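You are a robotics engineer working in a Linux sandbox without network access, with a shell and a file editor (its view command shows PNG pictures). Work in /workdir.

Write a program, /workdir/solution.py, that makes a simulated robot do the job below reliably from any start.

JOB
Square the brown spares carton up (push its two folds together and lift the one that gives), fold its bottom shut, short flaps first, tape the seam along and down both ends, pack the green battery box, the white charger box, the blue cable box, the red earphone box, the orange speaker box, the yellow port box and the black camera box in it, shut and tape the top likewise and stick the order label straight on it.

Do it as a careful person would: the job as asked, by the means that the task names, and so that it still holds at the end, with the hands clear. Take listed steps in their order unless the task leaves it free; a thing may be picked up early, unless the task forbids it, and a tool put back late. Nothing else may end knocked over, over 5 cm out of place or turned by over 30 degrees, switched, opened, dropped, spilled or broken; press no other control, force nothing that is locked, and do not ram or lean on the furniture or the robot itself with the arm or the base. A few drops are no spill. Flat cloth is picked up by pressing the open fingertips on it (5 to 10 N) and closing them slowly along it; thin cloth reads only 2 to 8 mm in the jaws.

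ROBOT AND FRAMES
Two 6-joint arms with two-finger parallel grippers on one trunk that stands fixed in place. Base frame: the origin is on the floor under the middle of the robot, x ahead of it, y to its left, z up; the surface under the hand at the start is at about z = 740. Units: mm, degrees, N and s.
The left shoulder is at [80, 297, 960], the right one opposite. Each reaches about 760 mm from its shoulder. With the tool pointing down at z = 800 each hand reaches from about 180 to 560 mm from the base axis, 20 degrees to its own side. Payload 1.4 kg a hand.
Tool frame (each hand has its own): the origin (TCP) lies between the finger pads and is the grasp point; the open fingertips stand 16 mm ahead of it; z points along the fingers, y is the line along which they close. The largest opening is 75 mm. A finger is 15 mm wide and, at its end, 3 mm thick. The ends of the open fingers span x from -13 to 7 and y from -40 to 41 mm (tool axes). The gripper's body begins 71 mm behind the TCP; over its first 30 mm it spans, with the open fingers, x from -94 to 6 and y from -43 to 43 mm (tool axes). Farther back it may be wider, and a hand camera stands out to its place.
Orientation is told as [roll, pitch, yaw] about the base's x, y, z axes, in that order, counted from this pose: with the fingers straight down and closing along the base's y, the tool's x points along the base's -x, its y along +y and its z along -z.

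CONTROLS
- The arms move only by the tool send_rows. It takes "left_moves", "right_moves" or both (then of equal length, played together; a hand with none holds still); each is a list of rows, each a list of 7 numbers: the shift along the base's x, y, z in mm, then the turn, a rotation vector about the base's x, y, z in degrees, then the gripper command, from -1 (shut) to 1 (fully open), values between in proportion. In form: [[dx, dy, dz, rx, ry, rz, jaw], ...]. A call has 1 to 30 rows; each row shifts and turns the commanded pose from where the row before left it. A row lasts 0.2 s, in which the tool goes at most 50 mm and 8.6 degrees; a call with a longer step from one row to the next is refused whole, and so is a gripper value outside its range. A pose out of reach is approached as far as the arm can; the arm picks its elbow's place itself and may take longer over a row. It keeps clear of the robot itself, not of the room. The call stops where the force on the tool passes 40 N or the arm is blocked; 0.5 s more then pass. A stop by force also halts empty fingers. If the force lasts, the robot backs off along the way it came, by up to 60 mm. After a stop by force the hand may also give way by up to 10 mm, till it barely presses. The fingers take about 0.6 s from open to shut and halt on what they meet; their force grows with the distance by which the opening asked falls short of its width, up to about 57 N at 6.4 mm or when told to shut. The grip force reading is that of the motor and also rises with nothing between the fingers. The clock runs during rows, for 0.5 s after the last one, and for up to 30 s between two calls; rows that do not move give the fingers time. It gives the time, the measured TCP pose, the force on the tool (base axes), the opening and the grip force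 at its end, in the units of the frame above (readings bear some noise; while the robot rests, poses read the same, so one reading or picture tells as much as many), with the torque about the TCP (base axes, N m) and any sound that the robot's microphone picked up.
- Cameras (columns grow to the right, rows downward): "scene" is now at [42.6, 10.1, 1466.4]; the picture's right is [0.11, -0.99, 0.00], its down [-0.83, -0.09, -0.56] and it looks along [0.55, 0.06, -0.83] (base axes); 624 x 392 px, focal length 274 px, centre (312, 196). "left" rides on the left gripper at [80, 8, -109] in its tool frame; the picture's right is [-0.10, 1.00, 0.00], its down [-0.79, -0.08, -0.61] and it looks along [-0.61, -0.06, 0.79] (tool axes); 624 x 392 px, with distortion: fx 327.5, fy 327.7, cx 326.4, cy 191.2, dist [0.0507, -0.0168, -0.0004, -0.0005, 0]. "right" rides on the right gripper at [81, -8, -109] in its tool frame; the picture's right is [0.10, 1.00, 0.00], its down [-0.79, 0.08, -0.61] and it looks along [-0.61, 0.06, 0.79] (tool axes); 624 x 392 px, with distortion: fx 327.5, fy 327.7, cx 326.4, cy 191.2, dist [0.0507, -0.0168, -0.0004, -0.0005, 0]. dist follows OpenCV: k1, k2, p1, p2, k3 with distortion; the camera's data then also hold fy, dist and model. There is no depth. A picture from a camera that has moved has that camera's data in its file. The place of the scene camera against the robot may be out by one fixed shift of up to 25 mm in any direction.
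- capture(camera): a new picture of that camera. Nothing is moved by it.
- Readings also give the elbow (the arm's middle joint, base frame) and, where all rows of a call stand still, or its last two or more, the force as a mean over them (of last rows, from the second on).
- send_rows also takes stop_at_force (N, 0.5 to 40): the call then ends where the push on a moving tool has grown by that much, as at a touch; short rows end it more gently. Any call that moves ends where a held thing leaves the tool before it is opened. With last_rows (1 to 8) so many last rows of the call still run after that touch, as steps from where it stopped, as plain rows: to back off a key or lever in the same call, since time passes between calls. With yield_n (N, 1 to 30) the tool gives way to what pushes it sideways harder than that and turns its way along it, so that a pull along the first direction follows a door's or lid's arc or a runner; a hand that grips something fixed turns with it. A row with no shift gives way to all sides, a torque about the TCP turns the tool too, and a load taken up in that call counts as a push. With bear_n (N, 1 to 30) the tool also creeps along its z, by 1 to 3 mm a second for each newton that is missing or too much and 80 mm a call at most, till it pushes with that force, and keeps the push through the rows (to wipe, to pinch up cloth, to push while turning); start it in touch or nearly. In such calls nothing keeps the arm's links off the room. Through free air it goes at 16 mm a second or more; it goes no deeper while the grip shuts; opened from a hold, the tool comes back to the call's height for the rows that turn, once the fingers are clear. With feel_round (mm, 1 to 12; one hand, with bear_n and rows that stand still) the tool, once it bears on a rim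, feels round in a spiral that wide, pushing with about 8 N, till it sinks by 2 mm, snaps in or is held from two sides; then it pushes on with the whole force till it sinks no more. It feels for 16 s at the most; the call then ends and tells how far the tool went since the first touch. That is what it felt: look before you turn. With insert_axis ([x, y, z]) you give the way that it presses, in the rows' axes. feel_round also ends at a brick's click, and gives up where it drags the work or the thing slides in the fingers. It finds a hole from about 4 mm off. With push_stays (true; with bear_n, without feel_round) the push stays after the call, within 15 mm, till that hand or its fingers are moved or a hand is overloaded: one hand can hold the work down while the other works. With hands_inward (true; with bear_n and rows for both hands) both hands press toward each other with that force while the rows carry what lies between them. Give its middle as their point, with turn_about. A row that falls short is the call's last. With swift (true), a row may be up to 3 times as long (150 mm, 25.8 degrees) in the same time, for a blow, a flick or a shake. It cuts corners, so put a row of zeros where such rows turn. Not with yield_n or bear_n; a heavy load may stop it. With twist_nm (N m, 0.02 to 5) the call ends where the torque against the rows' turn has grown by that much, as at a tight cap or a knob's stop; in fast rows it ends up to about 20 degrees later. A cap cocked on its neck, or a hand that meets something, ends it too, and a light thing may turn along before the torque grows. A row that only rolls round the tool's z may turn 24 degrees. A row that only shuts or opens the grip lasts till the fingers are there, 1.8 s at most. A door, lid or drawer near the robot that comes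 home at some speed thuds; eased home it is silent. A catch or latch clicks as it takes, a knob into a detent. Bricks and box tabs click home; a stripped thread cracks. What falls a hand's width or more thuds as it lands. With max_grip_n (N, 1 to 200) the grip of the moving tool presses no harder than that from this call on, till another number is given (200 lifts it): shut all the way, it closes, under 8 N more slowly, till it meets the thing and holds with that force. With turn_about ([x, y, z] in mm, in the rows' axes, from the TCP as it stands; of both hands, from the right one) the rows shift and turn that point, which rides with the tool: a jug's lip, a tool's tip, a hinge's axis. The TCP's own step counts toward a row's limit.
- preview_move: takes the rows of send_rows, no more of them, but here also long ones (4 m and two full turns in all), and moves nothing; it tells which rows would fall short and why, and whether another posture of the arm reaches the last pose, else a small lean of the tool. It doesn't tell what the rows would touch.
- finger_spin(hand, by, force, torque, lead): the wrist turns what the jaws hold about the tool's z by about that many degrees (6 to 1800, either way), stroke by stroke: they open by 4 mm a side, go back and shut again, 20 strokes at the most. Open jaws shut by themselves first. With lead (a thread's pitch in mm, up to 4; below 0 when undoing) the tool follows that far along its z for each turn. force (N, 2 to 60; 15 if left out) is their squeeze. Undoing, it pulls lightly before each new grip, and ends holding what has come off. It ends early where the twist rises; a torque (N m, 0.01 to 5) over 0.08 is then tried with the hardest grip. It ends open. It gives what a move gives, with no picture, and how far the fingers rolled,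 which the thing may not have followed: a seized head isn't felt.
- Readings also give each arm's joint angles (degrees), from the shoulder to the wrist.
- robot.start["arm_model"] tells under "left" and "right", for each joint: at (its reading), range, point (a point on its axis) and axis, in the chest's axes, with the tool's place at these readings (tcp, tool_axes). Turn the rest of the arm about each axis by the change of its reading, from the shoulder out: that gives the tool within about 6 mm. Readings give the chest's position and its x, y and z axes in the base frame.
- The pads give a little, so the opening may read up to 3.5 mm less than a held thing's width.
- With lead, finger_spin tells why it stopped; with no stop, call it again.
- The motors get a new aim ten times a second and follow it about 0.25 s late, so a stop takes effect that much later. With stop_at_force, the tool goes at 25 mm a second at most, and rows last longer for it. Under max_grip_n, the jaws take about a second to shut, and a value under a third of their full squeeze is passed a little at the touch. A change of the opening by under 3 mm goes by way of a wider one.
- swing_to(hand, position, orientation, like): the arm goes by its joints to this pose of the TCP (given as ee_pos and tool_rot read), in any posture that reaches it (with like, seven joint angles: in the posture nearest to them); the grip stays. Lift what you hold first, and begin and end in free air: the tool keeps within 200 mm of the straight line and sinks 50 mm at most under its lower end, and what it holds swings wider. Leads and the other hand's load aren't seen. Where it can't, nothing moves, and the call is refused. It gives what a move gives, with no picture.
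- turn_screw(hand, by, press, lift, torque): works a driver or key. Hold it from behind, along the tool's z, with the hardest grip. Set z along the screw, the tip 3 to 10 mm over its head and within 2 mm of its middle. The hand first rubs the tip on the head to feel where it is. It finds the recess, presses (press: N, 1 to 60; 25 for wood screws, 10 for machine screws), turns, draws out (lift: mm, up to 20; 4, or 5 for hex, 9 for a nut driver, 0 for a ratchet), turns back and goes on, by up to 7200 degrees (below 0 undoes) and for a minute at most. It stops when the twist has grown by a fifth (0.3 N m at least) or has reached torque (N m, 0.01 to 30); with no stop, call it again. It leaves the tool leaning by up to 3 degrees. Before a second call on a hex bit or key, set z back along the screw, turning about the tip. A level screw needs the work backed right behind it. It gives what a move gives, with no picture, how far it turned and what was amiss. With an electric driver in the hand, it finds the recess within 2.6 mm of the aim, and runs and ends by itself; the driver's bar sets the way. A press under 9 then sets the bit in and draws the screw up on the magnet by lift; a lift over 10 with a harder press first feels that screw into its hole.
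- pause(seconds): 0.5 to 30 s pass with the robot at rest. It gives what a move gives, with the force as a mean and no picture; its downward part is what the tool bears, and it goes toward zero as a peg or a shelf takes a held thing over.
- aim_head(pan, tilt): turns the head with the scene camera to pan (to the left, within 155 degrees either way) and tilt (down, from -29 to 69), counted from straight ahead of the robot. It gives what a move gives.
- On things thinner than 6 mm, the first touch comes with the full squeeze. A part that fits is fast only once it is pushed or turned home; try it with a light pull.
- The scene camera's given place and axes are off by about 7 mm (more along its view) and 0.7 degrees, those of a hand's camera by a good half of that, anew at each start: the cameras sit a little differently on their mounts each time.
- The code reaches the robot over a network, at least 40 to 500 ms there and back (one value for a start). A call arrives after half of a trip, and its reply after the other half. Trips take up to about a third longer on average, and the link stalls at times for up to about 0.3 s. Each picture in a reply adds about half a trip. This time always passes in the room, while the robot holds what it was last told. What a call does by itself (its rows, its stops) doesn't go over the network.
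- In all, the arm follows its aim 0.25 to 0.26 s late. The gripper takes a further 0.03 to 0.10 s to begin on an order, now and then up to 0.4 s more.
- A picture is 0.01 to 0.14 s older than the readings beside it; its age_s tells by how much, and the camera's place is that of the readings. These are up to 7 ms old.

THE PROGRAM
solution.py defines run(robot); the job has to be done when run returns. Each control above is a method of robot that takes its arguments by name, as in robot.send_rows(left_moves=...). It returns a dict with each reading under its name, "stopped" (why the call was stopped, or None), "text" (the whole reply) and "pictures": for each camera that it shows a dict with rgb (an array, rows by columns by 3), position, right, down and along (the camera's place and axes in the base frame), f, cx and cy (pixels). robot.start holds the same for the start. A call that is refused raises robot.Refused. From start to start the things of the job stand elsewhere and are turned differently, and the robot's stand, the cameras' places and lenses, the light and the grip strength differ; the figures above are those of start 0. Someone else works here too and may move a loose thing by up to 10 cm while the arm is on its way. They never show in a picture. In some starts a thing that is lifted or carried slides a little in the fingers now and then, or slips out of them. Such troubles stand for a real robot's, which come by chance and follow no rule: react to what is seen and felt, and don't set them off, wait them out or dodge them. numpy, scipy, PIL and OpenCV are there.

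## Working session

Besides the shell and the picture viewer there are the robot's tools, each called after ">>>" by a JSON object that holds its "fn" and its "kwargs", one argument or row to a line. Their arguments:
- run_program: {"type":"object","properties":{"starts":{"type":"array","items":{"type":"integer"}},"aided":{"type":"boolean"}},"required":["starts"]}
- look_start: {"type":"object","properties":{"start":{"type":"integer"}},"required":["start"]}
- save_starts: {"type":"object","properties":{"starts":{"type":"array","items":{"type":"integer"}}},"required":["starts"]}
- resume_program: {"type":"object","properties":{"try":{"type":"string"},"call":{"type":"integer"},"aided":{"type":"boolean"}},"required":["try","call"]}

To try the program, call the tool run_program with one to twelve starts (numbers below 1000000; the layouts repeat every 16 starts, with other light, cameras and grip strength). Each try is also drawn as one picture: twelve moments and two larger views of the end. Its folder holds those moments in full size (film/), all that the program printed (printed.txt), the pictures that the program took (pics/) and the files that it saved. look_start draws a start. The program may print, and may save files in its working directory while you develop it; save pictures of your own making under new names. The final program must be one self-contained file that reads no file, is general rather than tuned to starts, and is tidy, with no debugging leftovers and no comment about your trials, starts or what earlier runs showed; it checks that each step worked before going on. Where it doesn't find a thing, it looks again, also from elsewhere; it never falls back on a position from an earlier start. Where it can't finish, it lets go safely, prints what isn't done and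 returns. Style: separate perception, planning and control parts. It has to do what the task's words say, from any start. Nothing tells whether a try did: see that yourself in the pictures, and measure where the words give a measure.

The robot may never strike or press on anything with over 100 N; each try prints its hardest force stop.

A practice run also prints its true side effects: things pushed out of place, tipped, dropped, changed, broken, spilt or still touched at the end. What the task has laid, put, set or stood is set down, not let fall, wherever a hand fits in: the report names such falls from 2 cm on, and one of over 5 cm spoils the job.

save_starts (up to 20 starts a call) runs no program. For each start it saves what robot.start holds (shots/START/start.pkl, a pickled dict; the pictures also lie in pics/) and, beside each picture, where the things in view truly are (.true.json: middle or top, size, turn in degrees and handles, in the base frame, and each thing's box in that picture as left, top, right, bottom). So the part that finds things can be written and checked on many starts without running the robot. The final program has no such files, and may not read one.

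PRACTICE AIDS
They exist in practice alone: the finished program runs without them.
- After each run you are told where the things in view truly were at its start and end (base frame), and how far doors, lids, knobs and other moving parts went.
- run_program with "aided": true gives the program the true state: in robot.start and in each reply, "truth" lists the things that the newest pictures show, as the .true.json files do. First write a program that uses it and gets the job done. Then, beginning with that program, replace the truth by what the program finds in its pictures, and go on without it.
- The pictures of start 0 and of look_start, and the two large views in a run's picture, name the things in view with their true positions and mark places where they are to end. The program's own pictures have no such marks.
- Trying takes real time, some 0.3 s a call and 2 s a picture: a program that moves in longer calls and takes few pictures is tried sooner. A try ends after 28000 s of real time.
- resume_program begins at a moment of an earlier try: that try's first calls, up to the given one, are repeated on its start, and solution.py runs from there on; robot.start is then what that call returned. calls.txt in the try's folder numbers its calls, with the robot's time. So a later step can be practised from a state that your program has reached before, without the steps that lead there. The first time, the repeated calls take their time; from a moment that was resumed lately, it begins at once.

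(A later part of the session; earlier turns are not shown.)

```bash
cd /workdir; cat p/e_find.py plib.py b11.py
```

```text
# ======================================================================================================
# Perception: finding the things, and calibration
# ======================================================================================================

def settle(cameras, likeness, model, pose):
    """Refine where a thing lies on its level.  Returns the pose and how well its outline fits."""
    x, quality = fit(cameras, likeness, lambda x: model(pose.moved(*x)), (15, 15, 10))
    return pose.moved(*x), quality


def table_tint(camera):
    """The table's colour: the commonest pale one in front of the robot."""
    colours = camera.colours_at(grid((350, 700), (-480, 350), TABLE, 80))
    colours = colours[(np.abs(colours[:, 0] - colours[:, 1] - 0.15) < 0.2) & (colours[:, 2] > np.median(colours[:, 2]) - 0.4)]
    near = np.abs(colours[::20, None, :2] - colours[:, :2]).max(-1) < 0.025
    return np.median(colours[near[near.sum(1).argmax()]], axis=0)


def card_tint(cameras, ground):
    """What the table's colour must be for one camera, judged by its pictures of the flat carton."""
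    patch = ground(grid((-100, 100), (-250, 80), 10))
    return np.median(np.vstack([camera.colours_at(patch) for camera in cameras]), axis=0) - CARD_COLOUR


def flat_parts(ground):
    return Carton.lying(ground, Carton.FLAT).parts()


def find_flat_carton(camera):
    """The frame under the long wall on which the flat carton lies, or None."""
    score, ground = search(camera, like_card(camera), flat_parts, level(450, 0, TABLE), 280, range(-40, 41, 4), 6)
    ground, quality = settle([camera], like_card, flat_parts, ground)
    return ground if score > 0.5 and quality > 0.5 else None


def find_table(camera):
    def parts(table):
        return [World.top(table).corners]
    seen = filled(camera, like_table(camera), 60)
    _, table = search(camera, np.where(seen > 0.5, 1, 0.3).astype(np.float32), parts, level(600, -100, TABLE), 200, [0], 10)
    x, _ = fit([camera], like_table, lambda x: parts(table.moved(*x)), (30, 30, 1), (20, 12, 8, 4, 3))
    return table.moved(*x)


def find_board(camera, table):
    """The foot of the leaflet's board.  Only what shows against the table tells it from the wall."""
    def parts(board):
        return [World.leaflet(board, 110).corners]
    paper = like_paper(camera) * camera.silhouette([World.top(table).corners])
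    seen = np.maximum(paper, np.minimum(filled(camera, paper, 130), like_card(camera)))
    _, board = search(camera, seen, parts, table.moved(60, 0, 0), 160, range(-21, 22, 3), 6)
    x, _ = fit([camera], lambda _: seen, lambda x: parts(board.moved(*x)), (40, 15, 5), (24, 12, 6, 3))
    return board.moved(*x)


def find_gun(camera, near, reach, turns):
    score, gun = search(camera, like_gun(camera), Gun.parts, near, reach, turns, 4)
    gun, quality = settle([camera], like_gun, Gun.parts, gun)
    return gun if score > 0.4 and quality > 0.45 else None


def find_label(camera, near, reach, others=()):
    def likeness(camera):
        return like_paper(camera) * (1 - camera.silhouette(others, 3))
    score, label = search(camera, likeness(camera), Label.parts, near, reach, range(-60, 61, 5), 3)
    label, quality = settle([camera], likeness, Label.parts, label)
    return label if score > 0.5 and quality > 0.45 else None


def find_box(camera, box, reach, allowed=1.0):
    """A box, which lies within reach of where it is thought to be and shows in the allowed part of the picture.

    Returns a score (1 at best) and the box in its place.
    """
    def parts(pose):
        return [box.at(pose).corners]
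    seen = like_box(camera, box.name) * allowed
    pose = box.pose
    if reach > 40:
        pose = search(camera, seen, parts, pose, reach, range(0, 180, 30), 4)[1]
    score, pose = search(camera, seen, parts, pose, 10 if reach > 40 else reach, range(-90, 90, 5), 1.5)
    x, _ = fit([camera], lambda _: seen, lambda x: parts(pose.moved(*x)), (3, 3, 4), (4, 3, 2))
    return score, box.at(pose.moved(*x))


def find_boxes(camera, world, names):
    """Those of the named boxes that show on the table."""
    over_table = Block(world.table.shifted(UP * 20), (*World.TABLE_SIZE[:2], 40)).corners
    known = [World.leaflet(world.board).corners, Label.feeder(world.feeder).corners, *Label.parts(world.feeder), *world.carton.parts()]
    if world.gun is not None:
        known += [*Gun.parts(world.gun), Gun.blocks(world.gun)[2].corners]
    allowed = camera.silhouette([over_table]) * (1 - camera.silhouette(known, 2))
    found = [find_box(camera, Box(name, world.table.shifted(UP * Box.SIZES[name][2] / 2)), 500, allowed) for name in names]
    return {box.name: box for score, box in found if score > 0.35}


def fingertip_pixels(cameras, expected):
    """Where the fingertips show in a hand's pictures: the tops of what stays dark in all of them."""
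    bright = np.sort([camera.raw_colour[..., 2] for camera in cameras], axis=0)[-2:].mean(0)
    tips = []
    for u, v in expected.round().astype(int):
        patch = np.exp(cv2.resize(bright[v - 30:v + 40, u - 35:u + 35], None, fx=4, fy=4, interpolation=cv2.INTER_CUBIC))
        dark = patch < (np.percentile(patch, 2) + np.median(patch[:60])) / 2
        _, labels, stats, _ = cv2.connectedComponentsWithStats(dark.astype(np.uint8))
        finger = 1 + stats[1:, cv2.CC_STAT_AREA].argmax()
        top = stats[finger, cv2.CC_STAT_TOP]
        middle = np.nonzero(labels[top:top + 12] == finger)[1].mean() + 0.5
        tips.append((u - 35.5 + middle / 4, v - 30.5 + top / 4))
    return np.array(tips)


class Calibration:
    """Works out the errors of both arms and all cameras from pictures of the flat carton and the table.

    shots holds for each hand its pictures, each with place(errors), which tells where it was taken from.
    """

    SPREAD = np.r_[30, 30, 3, 30, 30, 1, 10, 10, 12, 0.5, 0.5, 0.5, Errors.SPREAD, Errors.SPREAD]
    SLOTS = {"left": slice(12, 27), "right": slice(27, 42)}
    TIP_WEIGHT = 60

    def __init__(self, scene, shots, ground, table):
        self.cameras = [scene] + [shot for hand in HANDS for shot in shots[hand]]
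        self.first = ground, table, scene.pose
        self.shots = shots
        self.tips = {hand: fingertip_pixels(shots[hand], shots[hand][0].fingertips(Errors())) for hand in HANDS}
        self.x = np.zeros(len(self.SPREAD))
        self.quality = self.solve()

    def unpack(self, x):
        """The flat carton's frame, the table's, the scene camera's, and the errors of each arm."""
        ground, table, scene = self.first
        return (ground.moved(*x[:3]), table.moved(*x[3:6]), scene @ Pose(x[6:9], from_rotvec(x[9:12])),
                {hand: Errors(x[slot]) for hand, slot in self.SLOTS.items()})

    def layout(self, x):
        ground, table, scene, errors = self.unpack(x)
        carton = Carton.lying(ground, Carton.FLAT)
        places = [scene] + [shot.place(errors[hand]) for hand in HANDS for shot in self.shots[hand]]
        return {"carton": carton.parts(), "creases": carton.creases(), "table": [World.top(table).corners]}, places, errors

    def solve(self):
        maps = [like_card(camera) for camera in self.cameras]
        for reach in (50, 35, 22, 14, 8, 5, 4):
            models, places, _ = self.layout(self.x)
            outlines = []
            for index, camera in enumerate(self.cameras):
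                camera.pose = places[index]
                outlines.append((index, "carton", Outline(camera, maps[index], models["carton"], reach if index else 4)))
                if index == 0:
                    outlines.append((index, "table", Outline(camera, like_table(camera), models["table"], min(reach, 6))))
                elif reach < 10:
                    outlines.append((index, "creases", Creases(camera, maps[index], models["creases"], reach)))
            self.x = refine(partial(self.misses, outlines), self.x, self.SPREAD, max(reach / 5, 1.5))
        return (np.abs(self.misses(outlines, self.x)) < 2).mean()

    def misses(self, outlines, x):
        models, places, errors = self.layout(x)
        corners = {name: np.vstack(parts) for name, parts in models.items()}
        tips = [(self.shots[hand][0].fingertips(errors[hand]) - self.tips[hand]).ravel() / 2 for hand in HANDS]
        return np.concatenate([outline.misses(corners[name], places[index]) for index, name, outline in outlines] + tips * self.TIP_WEIGHT)


class HandShot(Camera):
    """A picture from a hand's camera, with the posture in which it was taken."""

    def __init__(self, picture, kin, mount, lead, jaw):
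        super().__init__(picture)
        self.kin, self.mount, self.lead, self.jaw = kin, mount, lead, jaw
        tool = self.pose @ mount.inv()
        self.joints = kin.inverse(tool)
        self.free = 1 - self.silhouette([tool(finger_corners(jaw, side)) for side in (-1, 1)], 18)
        self.free[315:] = 0

    def place(self, errors):
        return self.kin.forward(self.joints + errors.at(self.joints, self.lead)).shifted(errors.shift) @ self.mount @ errors.slip

    def fingertips(self, errors):
        return self.project(np.array([(5, side * (self.jaw / 2 + 2.4), 16) for side in (-1, 1)]), self.mount @ errors.slip)


import pickle, glob, cv2, numpy as np, time
np.set_printoptions(precision=1,suppress=True,linewidth=200)
for _f in sorted(glob.glob('/workdir/p/[a-z]_*.py')): exec(compile(open(_f).read(),_f,'exec'))
from lib import rundir,load,save,tile,truth,shot,shot_truth
def tagged(run):
    out=[];tag=None
    for n,fn,kw,r in load(run):
        if fn=='note': tag=kw.get('k')
        elif fn=='capture':
            for c,p in r['pictures'].items(): r['n']=n; out.append((tag,c,Camera(p),r)); tag=None
    return out
def show(cam,parts=(),scale=1,crop=None,mask=None,outl=None):
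    im=255*(cam.rgb/255)**.75
    if mask is not None: im=im*.5+np.dstack([mask*0,mask,mask])*120
    im=im*(0.6+0.4*cam.free[...,None]); im=cv2.resize(im.astype(np.uint8),None,fx=scale,fy=scale,interpolation=cv2.INTER_CUBIC if scale>1 else cv2.INTER_AREA)
    if len(parts):
        e,s=Outline.rim_points(cam,parts); c=np.vstack(parts)
        for u in cam.project(c[e[:,0]]+s[:,None]*(c[e[:,1]]-c[e[:,0]])):
            if abs(u).max()<2000: cv2.circle(im,tuple(np.int32(((u+.5)*scale-.5)*16)),12,(255,0,255),-1,cv2.LINE_AA,4)
    if crop is not None: c=np.int32(np.array(crop)*scale); im=im[max(c[1],0):c[3],max(c[0],0):c[2]]
    return np.ascontiguousarray(im)
from plib import *
import sys
np.set_printoptions(precision=1)
ims=[]; ims2=[]
def err(P,t,per=360,dy=0): return np.r_[(P.p-t['centre'])[:2]-gauge,wrap(P.yaw-t['yaw']-dy,per)] if P else None
for i in range(16,23):
    run=f'34_{i}'; L=load(run); st=L[0][3]; shots={h:[] for h in HANDS}; other=[]; scene=None; tag=None; t0=time.time()
    for n,fn,kw,r in L:
        if fn=='note': tag=kw['k']
        if fn!='capture': continue
        h=kw['camera']; p=r['pictures'][h]
        if h=='scene':
            if scene is None: scene=Camera(p); T=truth(r)
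            continue
        a=r['state']['arms'][h]; M=Pose(st[h+'_ee_pos'],from_rpy(*st[h+'_tool_rot'])).inv()@Camera(st['pictures'][h]).pose
        s=HandShot(p,Kinematics(h),M,a['lead'],a['width']); s.tag,s.h=tag,h; (shots[h] if tag=='cal' else other).append(s)
    scene.tint=t1=table_tint(scene); g=find_flat_carton(scene); tb=find_table(scene)
    for h in HANDS:
        t=card_tint(shots[h],g)
        for s in shots[h]+[o for o in other if o.h==h]: s.tint=t
    cal=Calibration(scene,shots,g,tb); g,tb,scene.pose,E=cal.unpack(cal.x); gauge=0; e=err(g,T['carton'],dy=90); gauge=e[:2]
    W=World(); W.table=tb; W.carton=Carton.lying(g,2.2); W.board=find_board(scene,tb); W.gun=find_gun(scene,level(450,-380,769),220,range(-30,31,5))
    W.feeder=find_label(scene,tb@level(100,-300,75,-40),160,[World.leaflet(W.board).corners]); W.boxes=find_boxes(scene,W,Box.SIZES)
    print(i,'%.0fs q%.2f'%(time.time()-t0,cal.quality),'tint',((card_tint([scene],g)-t1)*100).round(),'C',e,'table',tb.p[:2]-gauge,'%.1f'%tb.yaw,'board',(W.board.p-tb.p)[:2].round(),round(W.board.yaw),'gun',err(W.gun,T['red tape gun']),'label',err(W.feeder,T['order label'],dy=90))
    TB={n.split()[0]:t for n,t in T.items() if n.endswith('box')}
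    print('   ',*[n[:3]+str(err(b.pose,TB[n],180,90).round().astype(int)) for n,b in W.boxes.items()]); o=[]
    for s in other:
        s.pose=s.place(E[s.h])
        if s.tag=='gun': P=find_gun(s,W.gun or level(*T['red tape gun']['centre']),30,range(-9,10,3)); o+=['gun',err(P,T['red tape gun'])]; ims2.append(show(s,Gun.parts(P) if P else [],.6))
        if s.tag=='label': P=find_label(s,W.feeder,30); o+=['label',err(P,T['order label'],dy=90)]; ims2.append(show(s,Label.parts(P)+[Label.feeder(P).corners] if P else [],1.2,(160,0,470,196)))
        if s.tag in W.boxes: sc,b=find_box(s,W.boxes[s.tag],25); o+=[s.tag,'%.2f'%sc,err(b.pose,TB[s.tag],180,90)]
    print('   ',*o)
    ims.append(show(scene,[b.corners for b in [*W.boxes.values(),World.leaflet(W.board),Label.feeder(W.feeder),*(Gun.blocks(W.gun) if W.gun else [])]],1.6,(110,20,530,280)))
save('o',tile([tile(ims2[:8],4),tile([ims[0],ims[4]],2)],1))
```

```bash
cd /workdir; cat src/rig.py src/devlog.py src/devutil.py src/aid.py
```

```text
class Failed(Exception):
    """A step that cannot be carried through."""


class Aim:
    """Where a hand is to be, how far open, and with what force it is to push there."""

    def __init__(self, pose, jaw=None, push=(0, 0, 0)):
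        self.pose, self.jaw, self.push = pose, jaw, np.array(push, float)

    def toward(self, other, share):
        return Aim(self.pose.toward(other.pose, share), self.jaw + share * (other.jaw - self.jaw),
                   self.push + share * (other.push - self.push))


class Arm:
    """One arm: turns wanted true poses into commands that allow for offsets, friction and load."""

    STIFFNESS = vec(80, 80, 80, 10, 10, 10)
    FRICTION = vec(0.42, 1.12, 1.0, 1.0, 1.1, 0.97)
    DROOP = vec(0, 0.18, 0.1, 0, 0, 0)
    FLEX = vec(0.0, 0.0, 0.0, 1.0, 1.0, 1.0)
    TIP = vec(-3, 0, 16)

    def __init__(self, hand, readings):
        self.hand = hand
        self.kin = Kinematics(hand)
        self.offset = np.zeros(6)
        self.read(readings)
        self.restart()
        self.aim = Aim(self.pose, self.width if self.width > 3 else 0.0)
        self.weight, self.weight_at, self.push_at = 0.0, np.zeros(3), self.TIP

    def read(self, readings):
        self.joints = np.delete(np.array(readings[self.hand + "_joint angles"], float), 2)
        self.read_pose = Pose(readings[self.hand + "_ee_pos"], from_rpy(readings[self.hand + "_tool_rot"]))
        self.width = readings[self.hand + "_gripper_width"]
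        self.force = np.array(readings[self.hand + "_wrist_force"], float)

    def restart(self):
        self.command, self.sent = self.read_pose, self.joints
        self.lead = np.zeros(6)
        self.trim = np.zeros(6)
        self.wanted = self.joints + self.offset

    @property
    def torque(self):
        """What the joints exert beyond the arm's own weight and friction."""
        return np.radians(self.sent - self.joints - self.lead * self.FRICTION + self.DROOP) * self.STIFFNESS

    @property
    def angles(self):
        return self.joints + self.offset - self.FLEX * self.torque

    @property
    def pose(self):
        return self.kin.forward(self.angles)

    def push(self):
        """The force that the hand exerts at its working point."""
        points, axes, tool = self.kin.chain(self.angles)
        levers = np.cross(axes, tool(self.push_at) - points) / 1000
        torque = self.torque - np.cross(axes, tool(self.weight_at) - points) @ UP * self.weight / 1000
        trust = 1 / (np.radians(self.FRICTION) * self.STIFFNESS)
        return np.linalg.lstsq(levers * trust[:, None], torque * trust, rcond=None)[0]

    def lacking(self, direction):
        """The further force along a direction that would bring the working point to its aim."""
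        points, axes, tool = self.kin.chain(self.angles)
        levers = np.cross(axes, tool(self.push_at) - points) @ direction
        return (self.aim.pose(self.push_at) - tool(self.push_at)) @ direction / np.sum(levers ** 2 / self.STIFFNESS / 1000)

    def give(self, q, push):
        points, axes, tool = self.kin.chain(q)
        torque = np.zeros(6)
        for force, at in ((push, self.push_at), (UP * self.weight, self.weight_at)):
            torque += np.cross(axes, tool(at) - points) @ force / 1000
        return np.degrees(torque / self.STIFFNESS) + self.FLEX * torque

    def rows_to(self, aim):
        q = self.kin.inverse(aim.pose)
        if q is None or (q < self.kin.LOW - 6).any() or (q > self.kin.HIGH + 6).any():
            raise Failed(f"the {self.hand} hand cannot reach {np.round(aim.pose.p)} {q}")
        self.lead = np.clip(self.lead + (q - self.wanted) / 0.25, -1, 1)
        self.wanted, self.aim = q, aim
        q = q - self.offset + self.lead * self.FRICTION - self.DROOP + self.give(q, aim.push) + self.trim
        self.sent = np.clip(q, self.kin.LOW + vec(1, 1, 17, 0.5, 1, 1), self.kin.HIGH - 0.5)
        target = self.kin.forward(self.sent)
        step = np.r_[target.p - self.command.p, to_rotvec(target.R @ self.command.R.T)]
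        self.command = target
        return step


class Rig:
    """Both arms and the cameras."""

    def __init__(self, robot):
        self.robot = robot
        self.reply = robot.start
        self.arms = {hand: Arm(hand, robot.start) for hand in HANDS}
        self.left, self.right = self.arms["left"], self.arms["right"]

    def take(self, reply):
        self.reply = reply
        for arm in self.arms.values():
            arm.read(reply)

    def play(self, tracks, **options):
        """Play one aim a row for each hand in tracks; False if the robot stopped on the way."""
        rows = {hand: [] for hand in tracks}
        for aims in zip(*tracks.values()):
            steps = [self.arms[hand].rows_to(aim) for hand, aim in zip(tracks, aims)]
            parts = math.ceil(max(max(np.linalg.norm(s[:3]) / 49, np.linalg.norm(s[3:]) / 8.4, 0.1) for s in steps))
            for hand, aim, step in zip(tracks, aims, steps):
                rows[hand] += [[*map(float, step / parts), float(np.clip(aim.jaw / 37.5 - 1, -1, 1))]] * parts
        for first in range(0, len(rows[hand]), 30):
            self.take(self.robot.send_rows(**{h + "_moves": r[first:first + 30] for h, r in rows.items()}, **options))
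            halted = [h for h in tracks if self.reply["stopped"] or h + " hand out of reach" in self.reply["text"]]
            if halted:
                for hand in halted:
                    arm = self.arms[hand]
                    arm.restart()
                    arm.aim = Aim(arm.pose, arm.aim.jaw)
                return False
        return True

    def move(self, speed=150.0, turn=38.0, rest=0, grip=None, **ways):
        """Lead hands through their aims (or poses) on straight lines, in step with each other."""
        ways = {hand: list(way) if isinstance(way, (list, tuple)) else [way] for hand, way in ways.items()}
        tracks = {hand: [] for hand in ways}
        at = {hand: self.arms[hand].aim for hand in ways}
        for index in range(max(map(len, ways.values()))):
            goals = {}
            for hand, way in ways.items():
                goal = way[min(index, len(way) - 1)]
                goal = goal if isinstance(goal, Aim) else Aim(goal)
                goals[hand] = Aim(goal.pose, at[hand].jaw if goal.jaw is None else goal.jaw, goal.push)
            gaps = [at[hand].pose.gap(goals[hand].pose) for hand in ways]
            count = math.ceil(max(max(far / speed, angle / turn, 0.01) for far, angle in gaps) / 0.2)
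            for hand in ways:
                tracks[hand] += [at[hand].toward(goals[hand], (k + 1) / count) for k in range(count)]
            at = goals
        options = {} if grip is None else {"max_grip_n": grip}
        return self.play({hand: track + track[-1:] * rest for hand, track in tracks.items()}, **options)

    def travel(self, **goals):
        """Bring hands to aims by their joints."""
        goals = {hand: goal if isinstance(goal, Aim) else Aim(goal) for hand, goal in goals.items()}
        ends = {hand: (self.arms[hand].wanted, self.arms[hand].kin.inverse(goal.pose)) for hand, goal in goals.items()}
        if any(b is None for a, b in ends.values()):
            raise Failed("a pose is out of reach")
        count = math.ceil(max(np.abs(b - a).max() for a, b in ends.values()) / 5) + 1
        tracks = {}
        for hand, (a, b) in ends.items():
            arm = self.arms[hand]
            jaw = arm.aim.jaw if goals[hand].jaw is None else goals[hand].jaw
            tracks[hand] = [Aim(arm.kin.forward(a + (b - a) * (k + 1) / count), jaw) for k in range(count)]
        return self.play(tracks)

    def jaws(self, rest=3, grip=None, **widths):
        aims = {hand: Aim(self.arms[hand].aim.pose, width, self.arms[hand].aim.push) for hand, width in widths.items()}
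        return self.move(rest=rest, grip=grip, **aims)

    def look(self, name):
        return Camera(self.robot.capture(camera=name)["pictures"][name])
import pickle, traceback, signal, time, os, threading
class Watchdog(BaseException): pass
_W={'t0':time.time(),'cpu':time.process_time(),'limit':1500}
def _watch():
    import _thread
    for _ in range(100000):
        time.sleep(2)
        over=max(time.process_time()-_W['cpu']-60,time.time()-_W['t0']-_W['limit']-200)
        if over>0: _thread.interrupt_main()
        if over>30: os._exit(3)
def _arm_watchdog():
    def bite(*a): raise Watchdog('cpu')
    try:
        signal.signal(signal.SIGPROF,bite); signal.setitimer(signal.ITIMER_PROF,60,5)
    except ValueError:
        if not _W.get('th'): _W['th']=threading.Thread(target=_watch,daemon=True); _W['th'].start(); print('thread watchdog')
    _W['cpu']=time.process_time()
    if time.time()-_W['t0']>_W['limit']: raise Watchdog('real time')
np.set_printoptions(precision=1,suppress=True,linewidth=200)
def to_rpy(R): return Rotation.from_matrix(R@TOOL_DOWN).as_euler('xyz',degrees=True)
class Logged:
    def __init__(s,robot):
        s._r=robot; s.start=robot.start; s.Refused=robot.Refused; s.n=globals().get('N0',0); s.state=None; s.f=open('log.pkl','wb'); s._put('start',{},robot.start); s.truth={}
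        s._tr(robot.start); _W['t0']=time.time(); _arm_watchdog()
    def _tr(s,r):
        for t in r.get('truth') or []: s.truth[t['name'].replace('brown spares ','')]=t
    def _put(s,name,kw,r):
        d=dict(r); d['pictures']={c:dict(p,rgb=cv2.imencode('.png',p['rgb'])[1]) for c,p in r.get('pictures',{}).items()}
        pickle.dump((s.n,name,kw,d),s.f); s.f.flush()
    def note(s,**kw):
        pickle.dump((s.n,'note',kw,{}),s.f); s.f.flush()
    def __getattr__(s,name):
        fn=getattr(s._r,name)
        def call(**kw):
            s.n+=1; _arm_watchdog()
            r=fn(**kw); s._put(name,kw,dict(r,state=s.state() if s.state else None)); s._tr(r); return r
        return call
KEEP={}
def freeze(o):
    if isinstance(o,dict): return {k:freeze(v) for k,v in o.items()}
    if isinstance(o,(list,tuple)): return type(o)(freeze(v) for v in o)
    if type(o).__name__ in globals() and hasattr(o,'__dict__'): return {'__c':type(o).__name__,'__d':freeze(o.__dict__)}
    return o.copy() if isinstance(o,np.ndarray) else o
def thaw(o):
    if isinstance(o,dict):
        if '__c' in o: x=object.__new__(globals()[o['__c']]); x.__dict__.update(thaw(o['__d'])); return x
        return {k:thaw(v) for k,v in o.items()}
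    if isinstance(o,(list,tuple)): return type(o)(thaw(v) for v in o)
    return o
KNOWN=('time_s','left_','right_','chest','head pan','left joints','right joints','stops so far')
def dev(robot,state=None):
    robot=Logged(robot)
    if 'STATE' in globals(): robot.start=dict(pickle.loads(READ),**robot.start)
    rig=Rig(robot)
    robot.state=lambda:freeze({'arms':{h:{k:v for k,v in a.__dict__.items() if k!='kin'} for h,a in rig.arms.items()},'keep':KEEP})
    if 'STATE' in globals():
        S=thaw(pickle.loads(STATE)); KEEP.update(S['keep'])
        for h,a in rig.arms.items(): a.__dict__.update(S['arms'][h])
        if 'left_ee_pos' in robot.start: rig.take(robot.start)
    take=rig.take
    def take2(r):
        take(r)
        extra=[l for l in r['text'].split('\n') if not l.startswith(KNOWN)]
        if extra: print('   #%d !!'%robot.n,' | '.join(extra)[:330])
    rig.take=take2
    return robot,rig
def setoff(rig,l,r):
    for a,o in ((rig.left,l),(rig.right,r)):
        a.offset=vec(*o); a.restart(); a.aim=Aim(a.pose,a.aim.jaw)
def hs(rig,*hands):
    return ' '.join('%s err%s %s F%s w%.1f'%(h[0].upper(),a.pose.p-a.aim.pose.p,to_rotvec(a.pose.R@a.aim.pose.R.T),a.push(),a.width) for h,a in rig.arms.items() if h in (hands or HANDS))
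def tr(rig,tag='',cam='scene',hands=(),things=()):
    r=rig.robot.capture(camera=cam); T={t['name'].replace('brown spares ',''):t for t in r.get('truth') or []}
    c=T.get('carton')
    s=' '.join('%s=%d'%(''.join(w[0] for w in n.split()[1:]).replace('f','F',1 if n.split()[1]=='front' else 0),t['now']) for n,t in sorted(T.items(),key=lambda e:e[0].split()[::-1]) if 'now' in t and 'carton' in n)
    print('#%d %.0fs %s'%(rig.robot.n,rig.reply['time_s'],tag),(c['centre'],c['yaw'],c['tilt']) if c else '',s,'|',hs(rig,*hands))
    for n in things:
        for m in T:
            if n in m: print('    ',T[m])
    return T
def tip(p,R): return Pose(vec(*p)-R@Arm.TIP,R)
OFF={8:([-0.4,0,0,0.8,0.5,0],[0.7,-0.8,0.6,-1,1.9,-1]),0:([0.07,-0.44,0.59,0.93,3.37,-4.36],[-0.34,-0.55,0.87,-0.22,0.7,3.5])}
def lookat(arm,eye,target,roll=0):
    """tool pose whose camera is at eye and has target in the free upper part of the picture; best roll near given"""
    best=None; d=unit(vec(*target)-eye); v=unit(vec(-0.36,0,0.93)); A=tool_axes(v,[1,0,0])
    for r in range(-180,180,10):
        R=tool_axes(d,[0,0,-1] if abs(d[2])<.95 else [-1,0,0])@rot_z(r)@A.T; P=Pose(vec(*eye)-R@vec(80,0,-109),R)
        s=min(arm.kin.margin(P),15)-abs(wrap(r-roll))*0.05
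        if best is None or s>best[0]: best=s,P
    return best[1]
def true_carton(rig,cams=('scene',)):
    T={}
    for c in cams: T.update({t['name'].replace('brown spares ',''):t for t in rig.robot.capture(camera=c)['truth']})
    return carton_from_truth(T)
def carton_from_truth(T):
    P=[];N=[]
    for n,t in T.items():
        w=n.split()
        if w[0]!='carton' or n in('carton inside','carton leaflet'): continue
        if len(w)==1: N.append(('front',0)); P.append(t['centre'])
        elif w[2]=='wall': N.append((w[1],0)); P.append(t['centre'])
        else: N.append((w[1],(1 if w[2]=='top' else -1)*(50.5 if w[1] in('front','back') else 47))); P.append(t['pivot'])
    a=np.mean([180-T[n]['now'] if 'back' in n else T[n]['now'] for n in ('carton back wall','carton left wall','carton right wall') if n in T] or [90])
    e=vec(-cos(a),sin(a),0); m=vec(sin(a),cos(a),0)
    W={'front':-85*e-[0,1.75,0],'back':85*e+[0,1.75,0],'left':[120,0,0]+1.75*m,'right':[-120,0,0]-1.75*m}
    M=np.array([W[w]+[0,0,z] for w,z in N]); P=np.array(P,float)
    R=Rotation.align_vectors(P-P.mean(0),M-M.mean(0))[0].as_matrix()
    c=Carton(Pose(P.mean(0)-R@M.mean(0),R),a); c.res=np.abs(c.pose(M)-P).max()
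    c.flaps={''.join(w[0] for w in n.split()[1:3]):t['now'] for n,t in sorted(T.items(),key=lambda e:e[0].split()[::-1]) if n.endswith('flap')}
    return c
def tc(rig,tag='',cams=('scene',),hands=()):
    c=true_carton(rig,cams); R=c.pose.R
    print('#%d %s'%(rig.robot.n,tag),c.pose.p.round(),'h%.0f Z'%atan2(R[1,0],R[0,0]),(R[:,2]*57).round(),'a%.0f r%.0f'%(c.angle,c.res),' '.join('%s%.0f'%i for i in c.flaps.items()),hs(rig,*hands) if hands else '')
    return c
```

```bash
cd /workdir; cat src/sq.py src/hd.py src/gun0.py src/t1.py src/t2.py src/e13.py src/e15.py src/e16.py; cat mk.sh st.py v.py
```

```text
def park(rig): rig.travel(left=Aim(Pose([270,330,1030],from_rpy([0,-25,0])),0),right=Aim(Pose([270,-330,1030],from_rpy([0,-25,0])),0))
def square(rig,C,shift=70,tops=(145,)):
    W=48
    RL=lambda r:C.R@from_rpy([-r,-10,0]); RR=lambda r:C.R@from_rpy([r,-20,0])
    low=vec(-3,-W/2,16); rig.right.push_at=low
    cage=lambda p,r:Pose(C(p)-RR(r)@low,RR(r))
    rig.travel(left=Aim(tip(C([0,135,60]),RL(17)),0),right=Aim(cage([0,-302,80],24),W))
    rig.move(left=tip(C([0,132,12]),RL(17)),right=cage([0,-302,15],24),speed=80)
    rig.move(left=tip(C([0,128,0]),RL(17)),right=cage([0,-302,5],24),speed=30)
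    def aims(f,a,rl=20,rr=24,s=0,down=0):
        Cc=vec(0,-120-170*cos(a),3.5+170*sin(a)); d=unit(vec(0,120,3.5)-Cc)
        depth=np.interp(a,[0,30],[4,W*sin(rr)-4]); out=max(depth/math.tan(math.radians(180-a))+3.5/sin(a),-depth*0.4) if a>30 else -2
        return Aim(tip(C([0,124-s-(18*cos(a)/sin(a) if s else 0),20 if s else 0]),RL(rl)),push=-C.R@d*f*[1,1,0]-UP*(0 if s else 1.5)),Aim(cage(Cc+[0,-out-s,-depth],rr),push=C.R@d*f-down*UP)
    def sq(*A,**k):
        l,r=zip(*[aims(*a) for a in A]); rig.move(left=l,right=r,speed=50,turn=20,**k)
    sq((3,2),(3,2),(6,2),(6,2),rest=1); tc(rig,'6',hands=HANDS); assert rig.left.push()[1]<-3
    sq((10,6),(12,12),(16,12),(20,12),(24,12),rest=4); tc(rig,'12',hands=HANDS)
    assert rig.left.push()[1]<-10
    sq((22,16),(18,22),(12,30),(9,40),(6,50,25),(5,60,30)); tc(rig,'60',hands=HANDS)
    sq((5,60,30,24,1,2),(4,70,32,24,shift),(4,80,34,24,shift),(3.5,95,38,24,shift)); tc(rig,'95',hands=HANDS)
    A=lambda a,f:aims(0,a,0,np.interp(a,[90,140],[24,14]),shift,f)[1]
    rig.move(right=aims(3,95,0,24,shift,8)[1])
    rig.move(left=rig.left.aim.pose.shifted(C.R@[0,40,10])); rig.move(left=rig.left.aim.pose.shifted(C.R@[0,140,100])); tc(rig,'alone',hands=['right'])
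    back=95; assert true_carton(rig).angle>70
    for k,(top,wait) in enumerate(tops):
        rig.move(right=[aims(np.interp(a,[95,125],[3,0]),a,0,np.interp(a,[90,140],[24,14]),shift,np.interp(a,[100,140],[8,4]))[1] for a in np.linspace(back,top,5)],speed=60,rest=2); tc(rig,'top',hands=['right'])
        if wait: rig.take(rig.robot.pause(seconds=wait))
        back=top-50
        rig.move(right=[A(a,f) for a,f in zip(np.linspace(top,back,5),(3,2,1,0,0))],speed=60); tc(rig,'back',hands=['right'])
        at=rig.right.aim.pose
        rig.move(right=at.shifted(C.R@[0,-30,40]),speed=60); c=tc(rig,'free')
        if k<len(tops)-1:
            back=c.angle-5; rig.move(right=[A(back,0).pose.shifted([0,0,45]),A(back,0)])
    rig.right.push_at=Arm.TIP
    return c
def margin(rig,ways): return min(rig.arms[h].kin.margin(a.pose if isinstance(a,Aim) else a) for h,w in ways.items() for a in w)
SIDE={'left':1,'right':-1}
def pinch_aim(F,hand,half,at,pitch,force,gap=0,lean=37,lift=0):
    s=SIDE[hand]; R=F.R@from_rpy([-s*lean,pitch,0])
    return Aim(tip(F([at[0],s*(half+2+gap),at[1]]),R),0,-s*force*F.R[:,1]+lift*UP)
def pinch(rig,frames,pitches,half,at,force=7):
    ways={h:[pinch_aim(F,h,half,at,p,force,lift=0.4) for F,p in zip(frames,pitches)] for h in HANDS}
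    a=lambda k,g,f=0:{h:pinch_aim(frames[k],h,half,at,pitches[k],f,g) for h in HANDS}
    rig.travel(**a(0,55)); rig.move(**a(0,8),speed=100); rig.move(**a(0,0,2),speed=20); rig.move(**a(0,0,force),rest=1); tc(rig,'pinched',hands=HANDS)
    n=len(frames)//2
    rig.move(**{h:w[:n] for h,w in ways.items()},speed=80,turn=20); tc(rig,'mid',hands=HANDS)
    rig.move(**{h:w[n:] for h,w in ways.items()},speed=80,turn=20); tc(rig,'end',hands=HANDS)
    rig.move(**a(-1,0,2)); rig.move(**a(-1,8),speed=20); rig.move(**a(-1,55))
def tumble(rig,F,half,ahead,down,at,goal,yaw):
    y0=atan2(F.R[1,0],F.R[0,0]); best=None
    def frame(t):
        s=min(t/60,1); R=rot_z(y0+s*(yaw-y0))@rot_y(t); edge=vec(ahead,0,-down)
        e0=F(edge); e1=vec(*goal,0)+rot_z(yaw)@rot_y(90)@edge
        e=e0+s*(e1-e0); e[2]=TABLE+np.interp(t,[0,10,50,65,90],[0,7,7,-3,-1])
        return Pose(e-R@edge,R)
    ts=np.linspace(0,90,10); frames=[frame(t) for t in ts]
    for p0 in range(-80,-30,5):
        for p1 in range(-25,11,5):
            ps=[min(p0+t,p1)-t for t in ts]
            m=margin(rig,{h:[pinch_aim(frames[k],h,half,at,ps[k],0,g) for k,g in ((0,55),(0,0),(3,0),(6,0),(9,0),(9,55))] for h in HANDS})
            sc=min(m,7)*100+p1-p0
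            if best is None or sc>best[0]: best=sc,ps,p0,p1,m
    print('tumble',best[2:])
    pinch(rig,frames,best[1],half,at)
def shift(rig,F,half,at,goal,yaw):
    y0=atan2(F.R[1,0],F.R[0,0])
    frames=[Pose(F.p+s*(vec(*goal,F.p[2])-F.p)+UP*z,rot_z(y0+s*(yaw-y0))) for s,z in ((0,0),(0,6),(.25,6),(.5,6),(.75,6),(1,6),(1,-1))]
    m,p=max((margin(rig,{h:[pinch_aim(G,h,half,at,p,0,g) for G in frames for g in (0,55)] for h in HANDS}),p) for p in range(-55,0,5))
    print('shift',m,p); pinch(rig,frames,[p]*len(frames),half,at)
def upframe(c,k=0):
    """level frame at the centre with y along the carton's axis k, pointing left"""
    n=c.pose.R[:,k]*np.sign(c.pose.R[1,k]); return Pose(c.pose.p,rot_z(atan2(n[1],n[0])-90))
def flap_aim(U,hand,half,z0,th,r,R,f,off,x=0):
    s=SIDE[hand]; m=vec(0,s*cos(th),sin(th))
    return Aim(tip(U(vec(x,s*(half-r*sin(th)),z0+r*cos(th))+m*off),U.R@R),0,-f*U.R@m)
def shorts(rig,U,top=147):
    A=lambda th,f,off:{h:flap_aim(U,h,120,47,th,63,rot_y(-12)@rot_z(-90*SIDE[h])@from_rpy([0,-22,0]),f,off) for h in HANDS}
    W=lambda L:{h:[A(*l)[h] for l in L] for h in HANDS}
    print('shorts',margin(rig,W([(0,0,60),(30,0,10),(90,0,0),(147,0,0)])))
    rig.travel(**A(0,0,60))
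    rig.move(**W([(0,0,25),(20,1,16),(40,2,11),(65,3,8),(90,3,6)]),speed=70); tc(rig,'s90',hands=HANDS)
    rig.move(**W([(110,3,8),(130,3,10),(top,3,11)]),speed=60,rest=1); tc(rig,'stop',hands=HANDS)
    rig.move(**W([(120,1,9),(90,0,8),(60,0,30),(35,0,50)]),speed=100)
    park(rig); return tc(rig,'shorts done')
ROLLER=vec(140,-57,0)
def gunpose(P,h,lam):
    e=vec(cos(h),sin(h),0); R=tool_axes([sin(h),-cos(h),0],sin(lam)*e-cos(lam)*UP)
    return Pose(vec(*P)-R@ROLLER,R)
def best(rig,hand,options,tag=''):
    m,k,w=max(((margin(rig,{hand:w}),k,w) for k,w in options),key=lambda e:e[0]); print('  best',tag,round(m),k); return w
def seamframe(c):
    e=c.pose.R[:,0]*np.sign(c.pose.R[:,0]@[1,-1,0]); return Pose(c.pose.p,rot_z(atan2(e[1],e[0])))
def drag(rig,c,goal,h):
    S=seamframe(c); G=Pose([*goal,S.p[2]],rot_z(h))
    def way(n,p):
        g=Pose([0,n*86.7,135.5-12],from_rpy([0,p,0]))
        return [(S@g).shifted(UP*45)]+[S.toward(G,t)@g for t in np.linspace(0,1,5)]+[(G@g).shifted(UP*45)]
    w=best(rig,'left',[((n,p),way(n,p)) for n in(-1,1) for p in range(-40,1,10)],'drag')
    rig.move(left=Aim(rig.left.aim.pose.shifted(UP*40),50)); rig.travel(left=Aim(w[0],50)); rig.move(left=w[1],speed=80); rig.jaws(left=0); tc(rig,'gripped',hands=['left'])
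    rig.move(left=w[2:-1],speed=60,turn=20,rest=1); tc(rig,'dragged',hands=['left']); rig.jaws(left=50); rig.move(left=w[-1])
    rig.move(left=Pose([300,250,1070],from_rpy([0,-25,0])))
DIRECT=Pose([-52,-18,-3],from_rpy([0,-32,0])); TURNED=Pose([-48,-18,-3],from_rpy([0,-20,0])@rot_z(180))
def hold_gun(arm,grasp):
    arm.weight_at=grasp.inv()([15,-10,-4]); arm.push_at=grasp.inv()(ROLLER); arm.weight=4.1
def free_gun(arm): arm.weight=0; arm.push_at=Arm.TIP
def turn_gun(rig,G,G2):
    R=rig.right; g=G@DIRECT
    print('turn',margin(rig,{'right':[G2@DIRECT]}),margin(rig,{'right':[G2@TURNED,(G2@TURNED).shifted(UP*90)]}))
    rig.travel(right=Aim(g.shifted([0,0,70]),45)); rig.move(right=g,speed=60,rest=2); rig.jaws(right=0,rest=4)
    hold_gun(R,DIRECT); rig.move(right=[g.shifted(UP*60),(G2@DIRECT).shifted(UP*60),(G2@DIRECT).shifted(UP*12)],speed=100); rig.move(right=G2@DIRECT,speed=25)
    free_gun(R); rig.jaws(right=0,rest=1); rig.jaws(right=50); rig.move(right=(G2@DIRECT).shifted(UP*90))
def longs(rig,S):
    def A(hand,th,f,off,s,R,jaw=0,r=63):
        k=SIDE[hand]; m=vec(0,k*cos(th),sin(th)); t=vec(-3,-jaw/2,16)
        return Aim(Pose(S(vec(s,k*(85-r*sin(th)),50.5+r*cos(th))+m*off)-S.R@R@t,S.R@R),jaw,-f*S.R@m)
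    steps=[(0,0,50),(0,0,20),(20,1,12),(40,2,9),(65,3,6),(90,4,4)]
    wl=best(rig,'left',[(p,[A('left',*t,-60,from_rpy([-np.interp(t[0],[40,90],[25,5]),p,0]),50,70) for t in steps]) for p in(-40,-35)],'longL')
    wr=best(rig,'right',[((p,r),[A('right',*t,50,from_rpy([r,p,0])) for t in steps]) for p in range(-30,1,10) for r in (30,40)],'longR')
    rig.travel(left=wl[0],right=wr[0]); rig.move(left=wl[1:3],right=wr[1:3],speed=60); tc(rig,'20',hands=HANDS); rig.move(left=wl[3],right=wr[3],speed=60); c=tc(rig,'40',hands=HANDS)
    assert c.flaps['bb']>20
    rig.move(left=wl[4:],right=wr[4:],speed=60); c=tc(rig,'l90',hands=HANDS); assert c.flaps['bb']>70
    st=tip(S([-60,0,54]),S.R@from_rpy([0,-40,0]))
    rig.move(left=[Aim(tip(S([-60,40,55]),S.R@from_rpy([8,-40,0])).shifted(UP*3),50,-UP*3),Aim(tip(S([-60,0,55]),S.R@from_rpy([8,-40,0])).shifted(UP*3),50,-UP*3-S.R[:,1]*1.5),Aim(st,50,-UP*8)],speed=40,rest=2); tc(rig,'straddle',hands=HANDS)
    rig.move(right=wr[-1].pose.shifted(S.R@[0,-40,50])); rig.travel(right=Pose([330,-330,1000],from_rpy([0,-25,0])))
    return tc(rig,'held',hands=['left'])
def wait(rig,s):
    for k in range(math.ceil(s/30)): rig.take(rig.robot.pause(seconds=s/math.ceil(s/30)))
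def reshorts(rig,U,top,hold):
    A=lambda th,f,off:{h:flap_aim(U,h,120,47,th,63,rot_y(-12)@rot_z(-90*SIDE[h])@from_rpy([0,-22,0]),f,off) for h in HANDS}
    W=lambda L:{h:[A(*l)[h] for l in L] for h in HANDS}
    rig.travel(**A(55,0,30))
    rig.move(**W([(75,0,8),(90,1,6),(110,2,8),(130,3,10),(top,3,11)]),speed=60,rest=1); tc(rig,'stop',hands=HANDS); wait(rig,hold); tc(rig,'held',hands=HANDS)
    rig.move(**W([(120,1,9),(90,0,8),(55,0,30)]),speed=100); tc(rig,'free'); wait(rig,5)
    return tc(rig,'free 5')
def longs(rig,S,s=-50):
    W=38
    def A(hand,th,f,off,R,r=63):
        k=SIDE[hand]; m=vec(0,k*cos(th),sin(th))
        return Aim(tip(S(vec(s,k*(85-r*sin(th)),50.5+r*cos(th))+m*off),S.R@R),0,-f*S.R@m)
    RR={'left':from_rpy([-25,-40,0]),'right':from_rpy([45,-10,0])}; f={h:4 for h in HANDS}
    AA=lambda th,off,k=1:{h:A(h,th,f[h]*k,off,RR[h],66 if h=='left' else np.interp(th,[40,90],[62,50])) for h in HANDS}
    rig.travel(**AA(0,50,0)); rig.move(**AA(0,8,0),speed=60)
    for th in (8,20,35,50,65,80,90):
        a=AA(th,4); rig.move(**a,speed=50)
        for h in HANDS: f[h]=float(np.clip(f[h]+0.8*rig.arms[h].lacking(unit(a[h].push)),2,10))
        c=tc(rig,'th%d %.1f %.1f'%(th,*f.values()),hands=HANDS)
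    assert c.flaps['bb']>70; wr=[a['right']]
    def B(w,roll,f):
        R=S.R@from_rpy([roll,-40,0]); return Aim(Pose(S([s,21,54.5])-R@vec(-3,w/2,16),R),w,-UP*f)
    rig.move(left=[B(W/2,-25,6),B(W,-25,6),B(W,-25,6),B(W,0,6),B(W,0,9)],speed=40,rest=2); tc(rig,'straddle',hands=HANDS)
    rig.move(left=B(W,0,12),right=[wr[-1].pose,wr[-1].pose.shifted(S.R@[0,-60,40])],speed=80); rig.travel(right=Pose([330,-330,1000],from_rpy([0,-25,0])))
    return tc(rig,'held',cams=('scene','left'),hands=['left'])
def taper(rig,S,h):
    def A(s,z,lam,fs=0,fz=0,n=0): return Aim(gunpose(S([s,n,54+z+4]),h,lam)@KEEP['grasp'],0,S.R@[fs,0,fz])
    def st(tag):
        R=rig.right; M=R.pose@KEEP['grasp'].inv(); c=tc(rig,tag); Q=seamframe(c)
        print('     roller',Q.inv()(M(ROLLER))-[0,0,54],'lam%.0f'%atan2(M.R[:,0]@S.R[:,0],-M.R[2,0]),'F',S.R.T@R.push(),'L',Q.inv()(rig.left.pose(Arm.TIP)),S.R.T@rig.left.push())
    return A,st
def run(robot):
    robot,rig=dev(robot)
    S=KEEP['S']; h=atan2(S.R[1,0],S.R[0,0]); A,st=taper(rig,S,h)
    L=rig.left.aim; RS=S.R@from_rpy([-38,-20,0]); side=tip(S([10,60,57]),RS); print(rig.left.kin.margin(side))
    rig.move(right=A(85,8,22,0,-6),left=[Aim(L.pose,None,-UP*3),L.pose.shifted(S.R@[-5,0,12])],speed=60); st('lifted')
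    rig.move(left=[L.pose.shifted(S.R@[-20,80,20]),Aim(side.shifted(S.R@[-40,40,25]),0),side.shifted(UP*12)])
    LA=lambda f,fz=10:Aim(side,0,S.R@[f,0,-fz])
    rig.move(left=[LA(0,2),LA(0,6),LA(0,10)],speed=40); st('aside')
    rig.move(right=[A(60,8,26,-1,-6),A(40,8,28,-1,-6),A(35,8,28),A(30,30,28),A(-10,30,30),A(-15,8,31),A(-20,8,31,-1,-6)],speed=60); st('hop')
    rig.move(right=[A(-100,8,38,-1,-6)],speed=60); st('along')
    rig.move(right=[A(-116,8,41,-1,-3),A(-127,8,43,-1,-1),A(-140,4,45,-1,0),A(-144,-16,47,0,-0.5)],left=LA(0,14),speed=30); st('corner')
    rig.move(right=[A(-136,-20,47,2),A(-136,-20,47,4)],left=LA(-2,14),speed=30); st('in')
    rig.move(right=A(-136,-62,47,5,-1),left=LA(-3,14),speed=40); st('down')
    for lam in (42,37,32,27,20,12):
        rig.move(right=A(-136,-62,lam,5),turn=15); st('tilt%d'%lam)
        if 'snap' in rig.reply.get('heard',''): break
    rig.move(right=[A(-138,-62,lam-3,0),A(-160,-62,25,0)],left=LA(0,14),speed=40); st('off')
    rig.move(right=A(-165,40,25,0),left=[side,side.shifted(S.R@[0,60,60])],speed=80); st('away')
    g=Pose([442,-323,769],rot_z(80))@KEEP['grasp']
    rig.move(right=A(0,50,25,n=-170)); rig.travel(right=g.shifted(UP*170)); rig.move(right=g.shifted(UP*12),speed=100); rig.move(right=g,speed=25)
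    free_gun(rig.right); rig.jaws(right=0,rest=1); rig.jaws(right=50); rig.move(right=g.shifted(UP*150)); park(rig); tr(rig,things=['gun'])
    for hand,eye,at in (('left',[-270,20,90],[-120,0,30]),('left',[-40,60,190],[0,0,54])):
        rig.travel(**{hand:Aim(lookat(rig.arms[hand],S(eye),S(at)),75)}); robot.capture(camera=hand); park(rig)
    tc(rig)
def run(robot):
    robot,rig=dev(robot); R=rig.right
    Lb=Pose([651,-319,815],rot_z(-44)); S=seamframe(tc(rig)); Lc=S@Pose([25,-42,54])
    def st(tag,cams=('right',),F=Lc):
        T={}
        for c in cams: T={t['name']:t for t in robot.capture(camera=c)['truth']}.get('order label',T)
        print(robot.n,tag,T and F.inv()(T['centre']),[T.get(k) for k in('yaw','tilt','foot_top_z')],F.inv()(R.pose(Arm.TIP)),R.push(),R.width)
    rig.travel(left=Aim(lookat(rig.left,vec(520,170,960),vec(690,20,830)).shifted(UP*0),75)) if 0 else 0
    def G(F,dip,back=0,z=0,x=0):
        Rr=F.R@rot_y(dip)@rot_z(45)@from_rpy([0,-90,0])@rot_z(-90); return tip(F([-41+x,-14,z])-Rr[:,2]*back,Rr)
    print([round(R.kin.margin(p)) for p in (G(Lb,15),G(Lc,15),G(Lc,35))])
    rig.travel(right=Aim(G(Lb,15,50,120),26)); rig.move(right=G(Lb,15,50,-5),speed=80)
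    rig.move(right=G(Lb,15,0,-2),speed=30,rest=1); rig.move(right=Aim(G(Lb,15,0,6),0),rest=3); st('shut',F=Lb)
    rig.move(right=[G(Lb,15,0,30),G(Lb,5,0,200,-50)],speed=80); 
    rig.travel(right=G(Lc,5,0,90)); st('over',('scene','right'))
    RL=S.R@from_rpy([-35,-25,0]); LT=lambda x,y,z,f=0:Aim(tip(Lc([x,y,z]),RL),0,-UP*f)
    rig.travel(left=LT(45,60,60))
    rig.move(right=G(Lc,10,0,55,12),speed=40); st('55')
    rig.move(right=G(Lc,15,0,40,9),speed=40); st('40')
    rig.move(right=G(Lc,22,0,25,4),speed=40); st('25',('scene','right'))
    rig.move(left=[LT(42,0,25),LT(42,0,4),LT(42,0,3,5)],speed=50,rest=2); st('pressed')
    rig.move(right=G(Lc,30,0,18,3),speed=40); st('18')
    rig.move(right=Aim(G(Lc,30,0,18,3),14),rest=3); st('open')
    rig.move(right=G(Lc,30,25,18,3),speed=25); st('back')
    rig.move(right=G(Lc,30,45,30,3),speed=40); st('back',('scene','right'))
    rig.move(left=LT(-48,0,3,4),speed=40); st('wiped',('scene','right'))
    rig.move(left=[LT(-48,0,3),LT(-48,20,70)],speed=60); park(rig); st('end',('scene',)); tc(rig)
    rig.travel(right=Aim(lookat(R,vec(480,-120,1060),vec(700,-20,830)),75)); robot.capture(camera='right')
VIEWS=((-35,10,0,340,60),(-50,30,50,360,0),(-10,-20,55,300,80),(10,50,90,300,80),(0,20,-10,330,60),(25,40,-110,300,80),(10,-20,-110,300,80))
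def run(robot):
    robot,rig=dev(robot)
    PK={h:Aim(Pose([270,330*s,1030],from_rpy([0,-25,0])),75) for h,s in SIDE.items()}
    rig.travel(**PK); robot.capture(camera='scene'); T=robot.truth
    c=T['carton']; mid=vec(*c['centre'])+rot_z(c['yaw'])@vec(85,0,0); C=Pose([*c['centre'][:2],740],rot_z(c['yaw']+90))
    for h,s in SIDE.items():
        arm=rig.arms[h]
        for r,p,y,d,o in VIEWS:
            R=from_rpy([s*r,p,s*y]); P=Pose(mid+[0,s*o,0]-R@unit([-0.42,0,0.9])*d-R@vec(80,0,-109),R)
            if arm.kin.margin(P)<2: print('skip',h,r,p,y); continue
            a,b=arm.wanted,arm.kin.inverse(P); low=min(arm.kin.forward(a+(b-a)*t).p[2] for t in np.linspace(0,1,9))
            if low<830: rig.travel(**{h:arm.kin.forward((a+b)/2).shifted(UP*(850-low))})
            rig.travel(**{h:P}); robot.note(k='cal'); robot.capture(camera=h)
        rig.travel(**{h:PK[h]})
        if h=='right':
            g=vec(*[t for n,t in T.items() if 'gun' in n][0]['centre'])
            rig.travel(right=lookat(arm,g+[-40,30,330],g+[10,0,0],90)); robot.note(k='gun'); robot.capture(camera=h)
            l=vec(*T['order label']['centre']); rig.travel(right=lookat(arm,l+[-200,20,220],l)); robot.note(k='label'); robot.capture(camera=h)
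        else:
            for n in ('white','black','green'):
                b=vec(*[t for m,t in T.items() if m.startswith(n)][0]['centre']); e=b+[-30,0,290]; e[0]=min(e[0],500)
                rig.travel(left=lookat(arm,e,b)); robot.note(k=n); robot.capture(camera=h)
        R=C.R@from_rpy([-s*17,-10,0]); y=132 if s>0 else -302
        rig.travel(**{h:Aim(tip(C([0,y,70]),R),0)}); rig.move(**{h:tip(C([0,y,20]),R)},speed=80); rig.move(**{h:Aim(tip(C([0,y,-14]),R),0,-UP*3)},speed=20,rest=2); robot.note(k='touch'); robot.capture(camera=h)
        rig.move(**{h:tip(C([0,y,100]),R)}); rig.travel(**{h:Aim(PK[h].pose,38)}); robot.note(k='half'); robot.capture(camera=h)
    robot.capture(camera='scene')
#!/bin/bash
cd /workdir/src; cat kin.py cam.py rig.py devlog.py devutil.py "$@" > ../solution.py; python3 -m py_compile ../solution.py; date
# st.py RUN CALL -> src/state.py (program state at that call, for resume_program; put state.py in mk.sh args)
import sys; from lib import *
L=load(sys.argv[1],False); n=int(sys.argv[2])
e=[r for k,fn,kw,r in L if k==n and fn not in('note','start')][0]
rd=[r for k,fn,kw,r in L if k<=n and 'left_ee_pos' in r][-1]
rd={k:v for k,v in rd.items() if k not in('state','pictures','truth')}
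open('src/state.py','w').write('N0=%d\nSTATE=%r\nREAD=%r\n'%(int(sys.argv[3]) if len(sys.argv)>3 else n,pickle.dumps(e['state']),pickle.dumps(rd)))
# usage: v.py run cols scale items...   item: callno | callno:crop(x0,y0,x1,y1) | all | scene | hands ; scene pictures are cropped by default
import sys; from lib import *
C=caps(load(sys.argv[1])); cols=int(sys.argv[2]); sc=float(sys.argv[3]); ims=[]; scrop=(130,40,530,300)
for it in sys.argv[4:]:
    if it.startswith('c='): scrop=tuple(map(int,it[2:].split(','))); continue
    k,*cr=it.split(':')
    if '-' in k: a,b=map(int,k.split('-')); sel=[c for c in C if a<=c[0]<=b]
    else: sel=[c for c in C if c[0]>0 and (k=='all' or c[1]==k or (k=='hands' and c[1]!='scene')) or str(c[0])==k]
    for n,c,cam,r in sel:
        im=cam.rgb; box=tuple(map(int,cr[0].split(','))) if cr else scrop if c=='scene' else None
        if box: im=im[box[1]:box[3],box[0]:box[2]]
        f=sc*min(624/im.shape[1],392/im.shape[0]); im=cv2.resize(im,None,fx=f,fy=f,interpolation=cv2.INTER_CUBIC if f>1 else cv2.INTER_AREA)
        im=(255*(im/255.)**0.75).astype(np.uint8)
        cv2.putText(im,f'{n} {c}',(3,14),0,0.5,(255,255,0),1); ims.append(im)
save('o',tile(ims,cols)); print([(c[0],c[1][0]) for c in C] if not ims else len(ims))
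```

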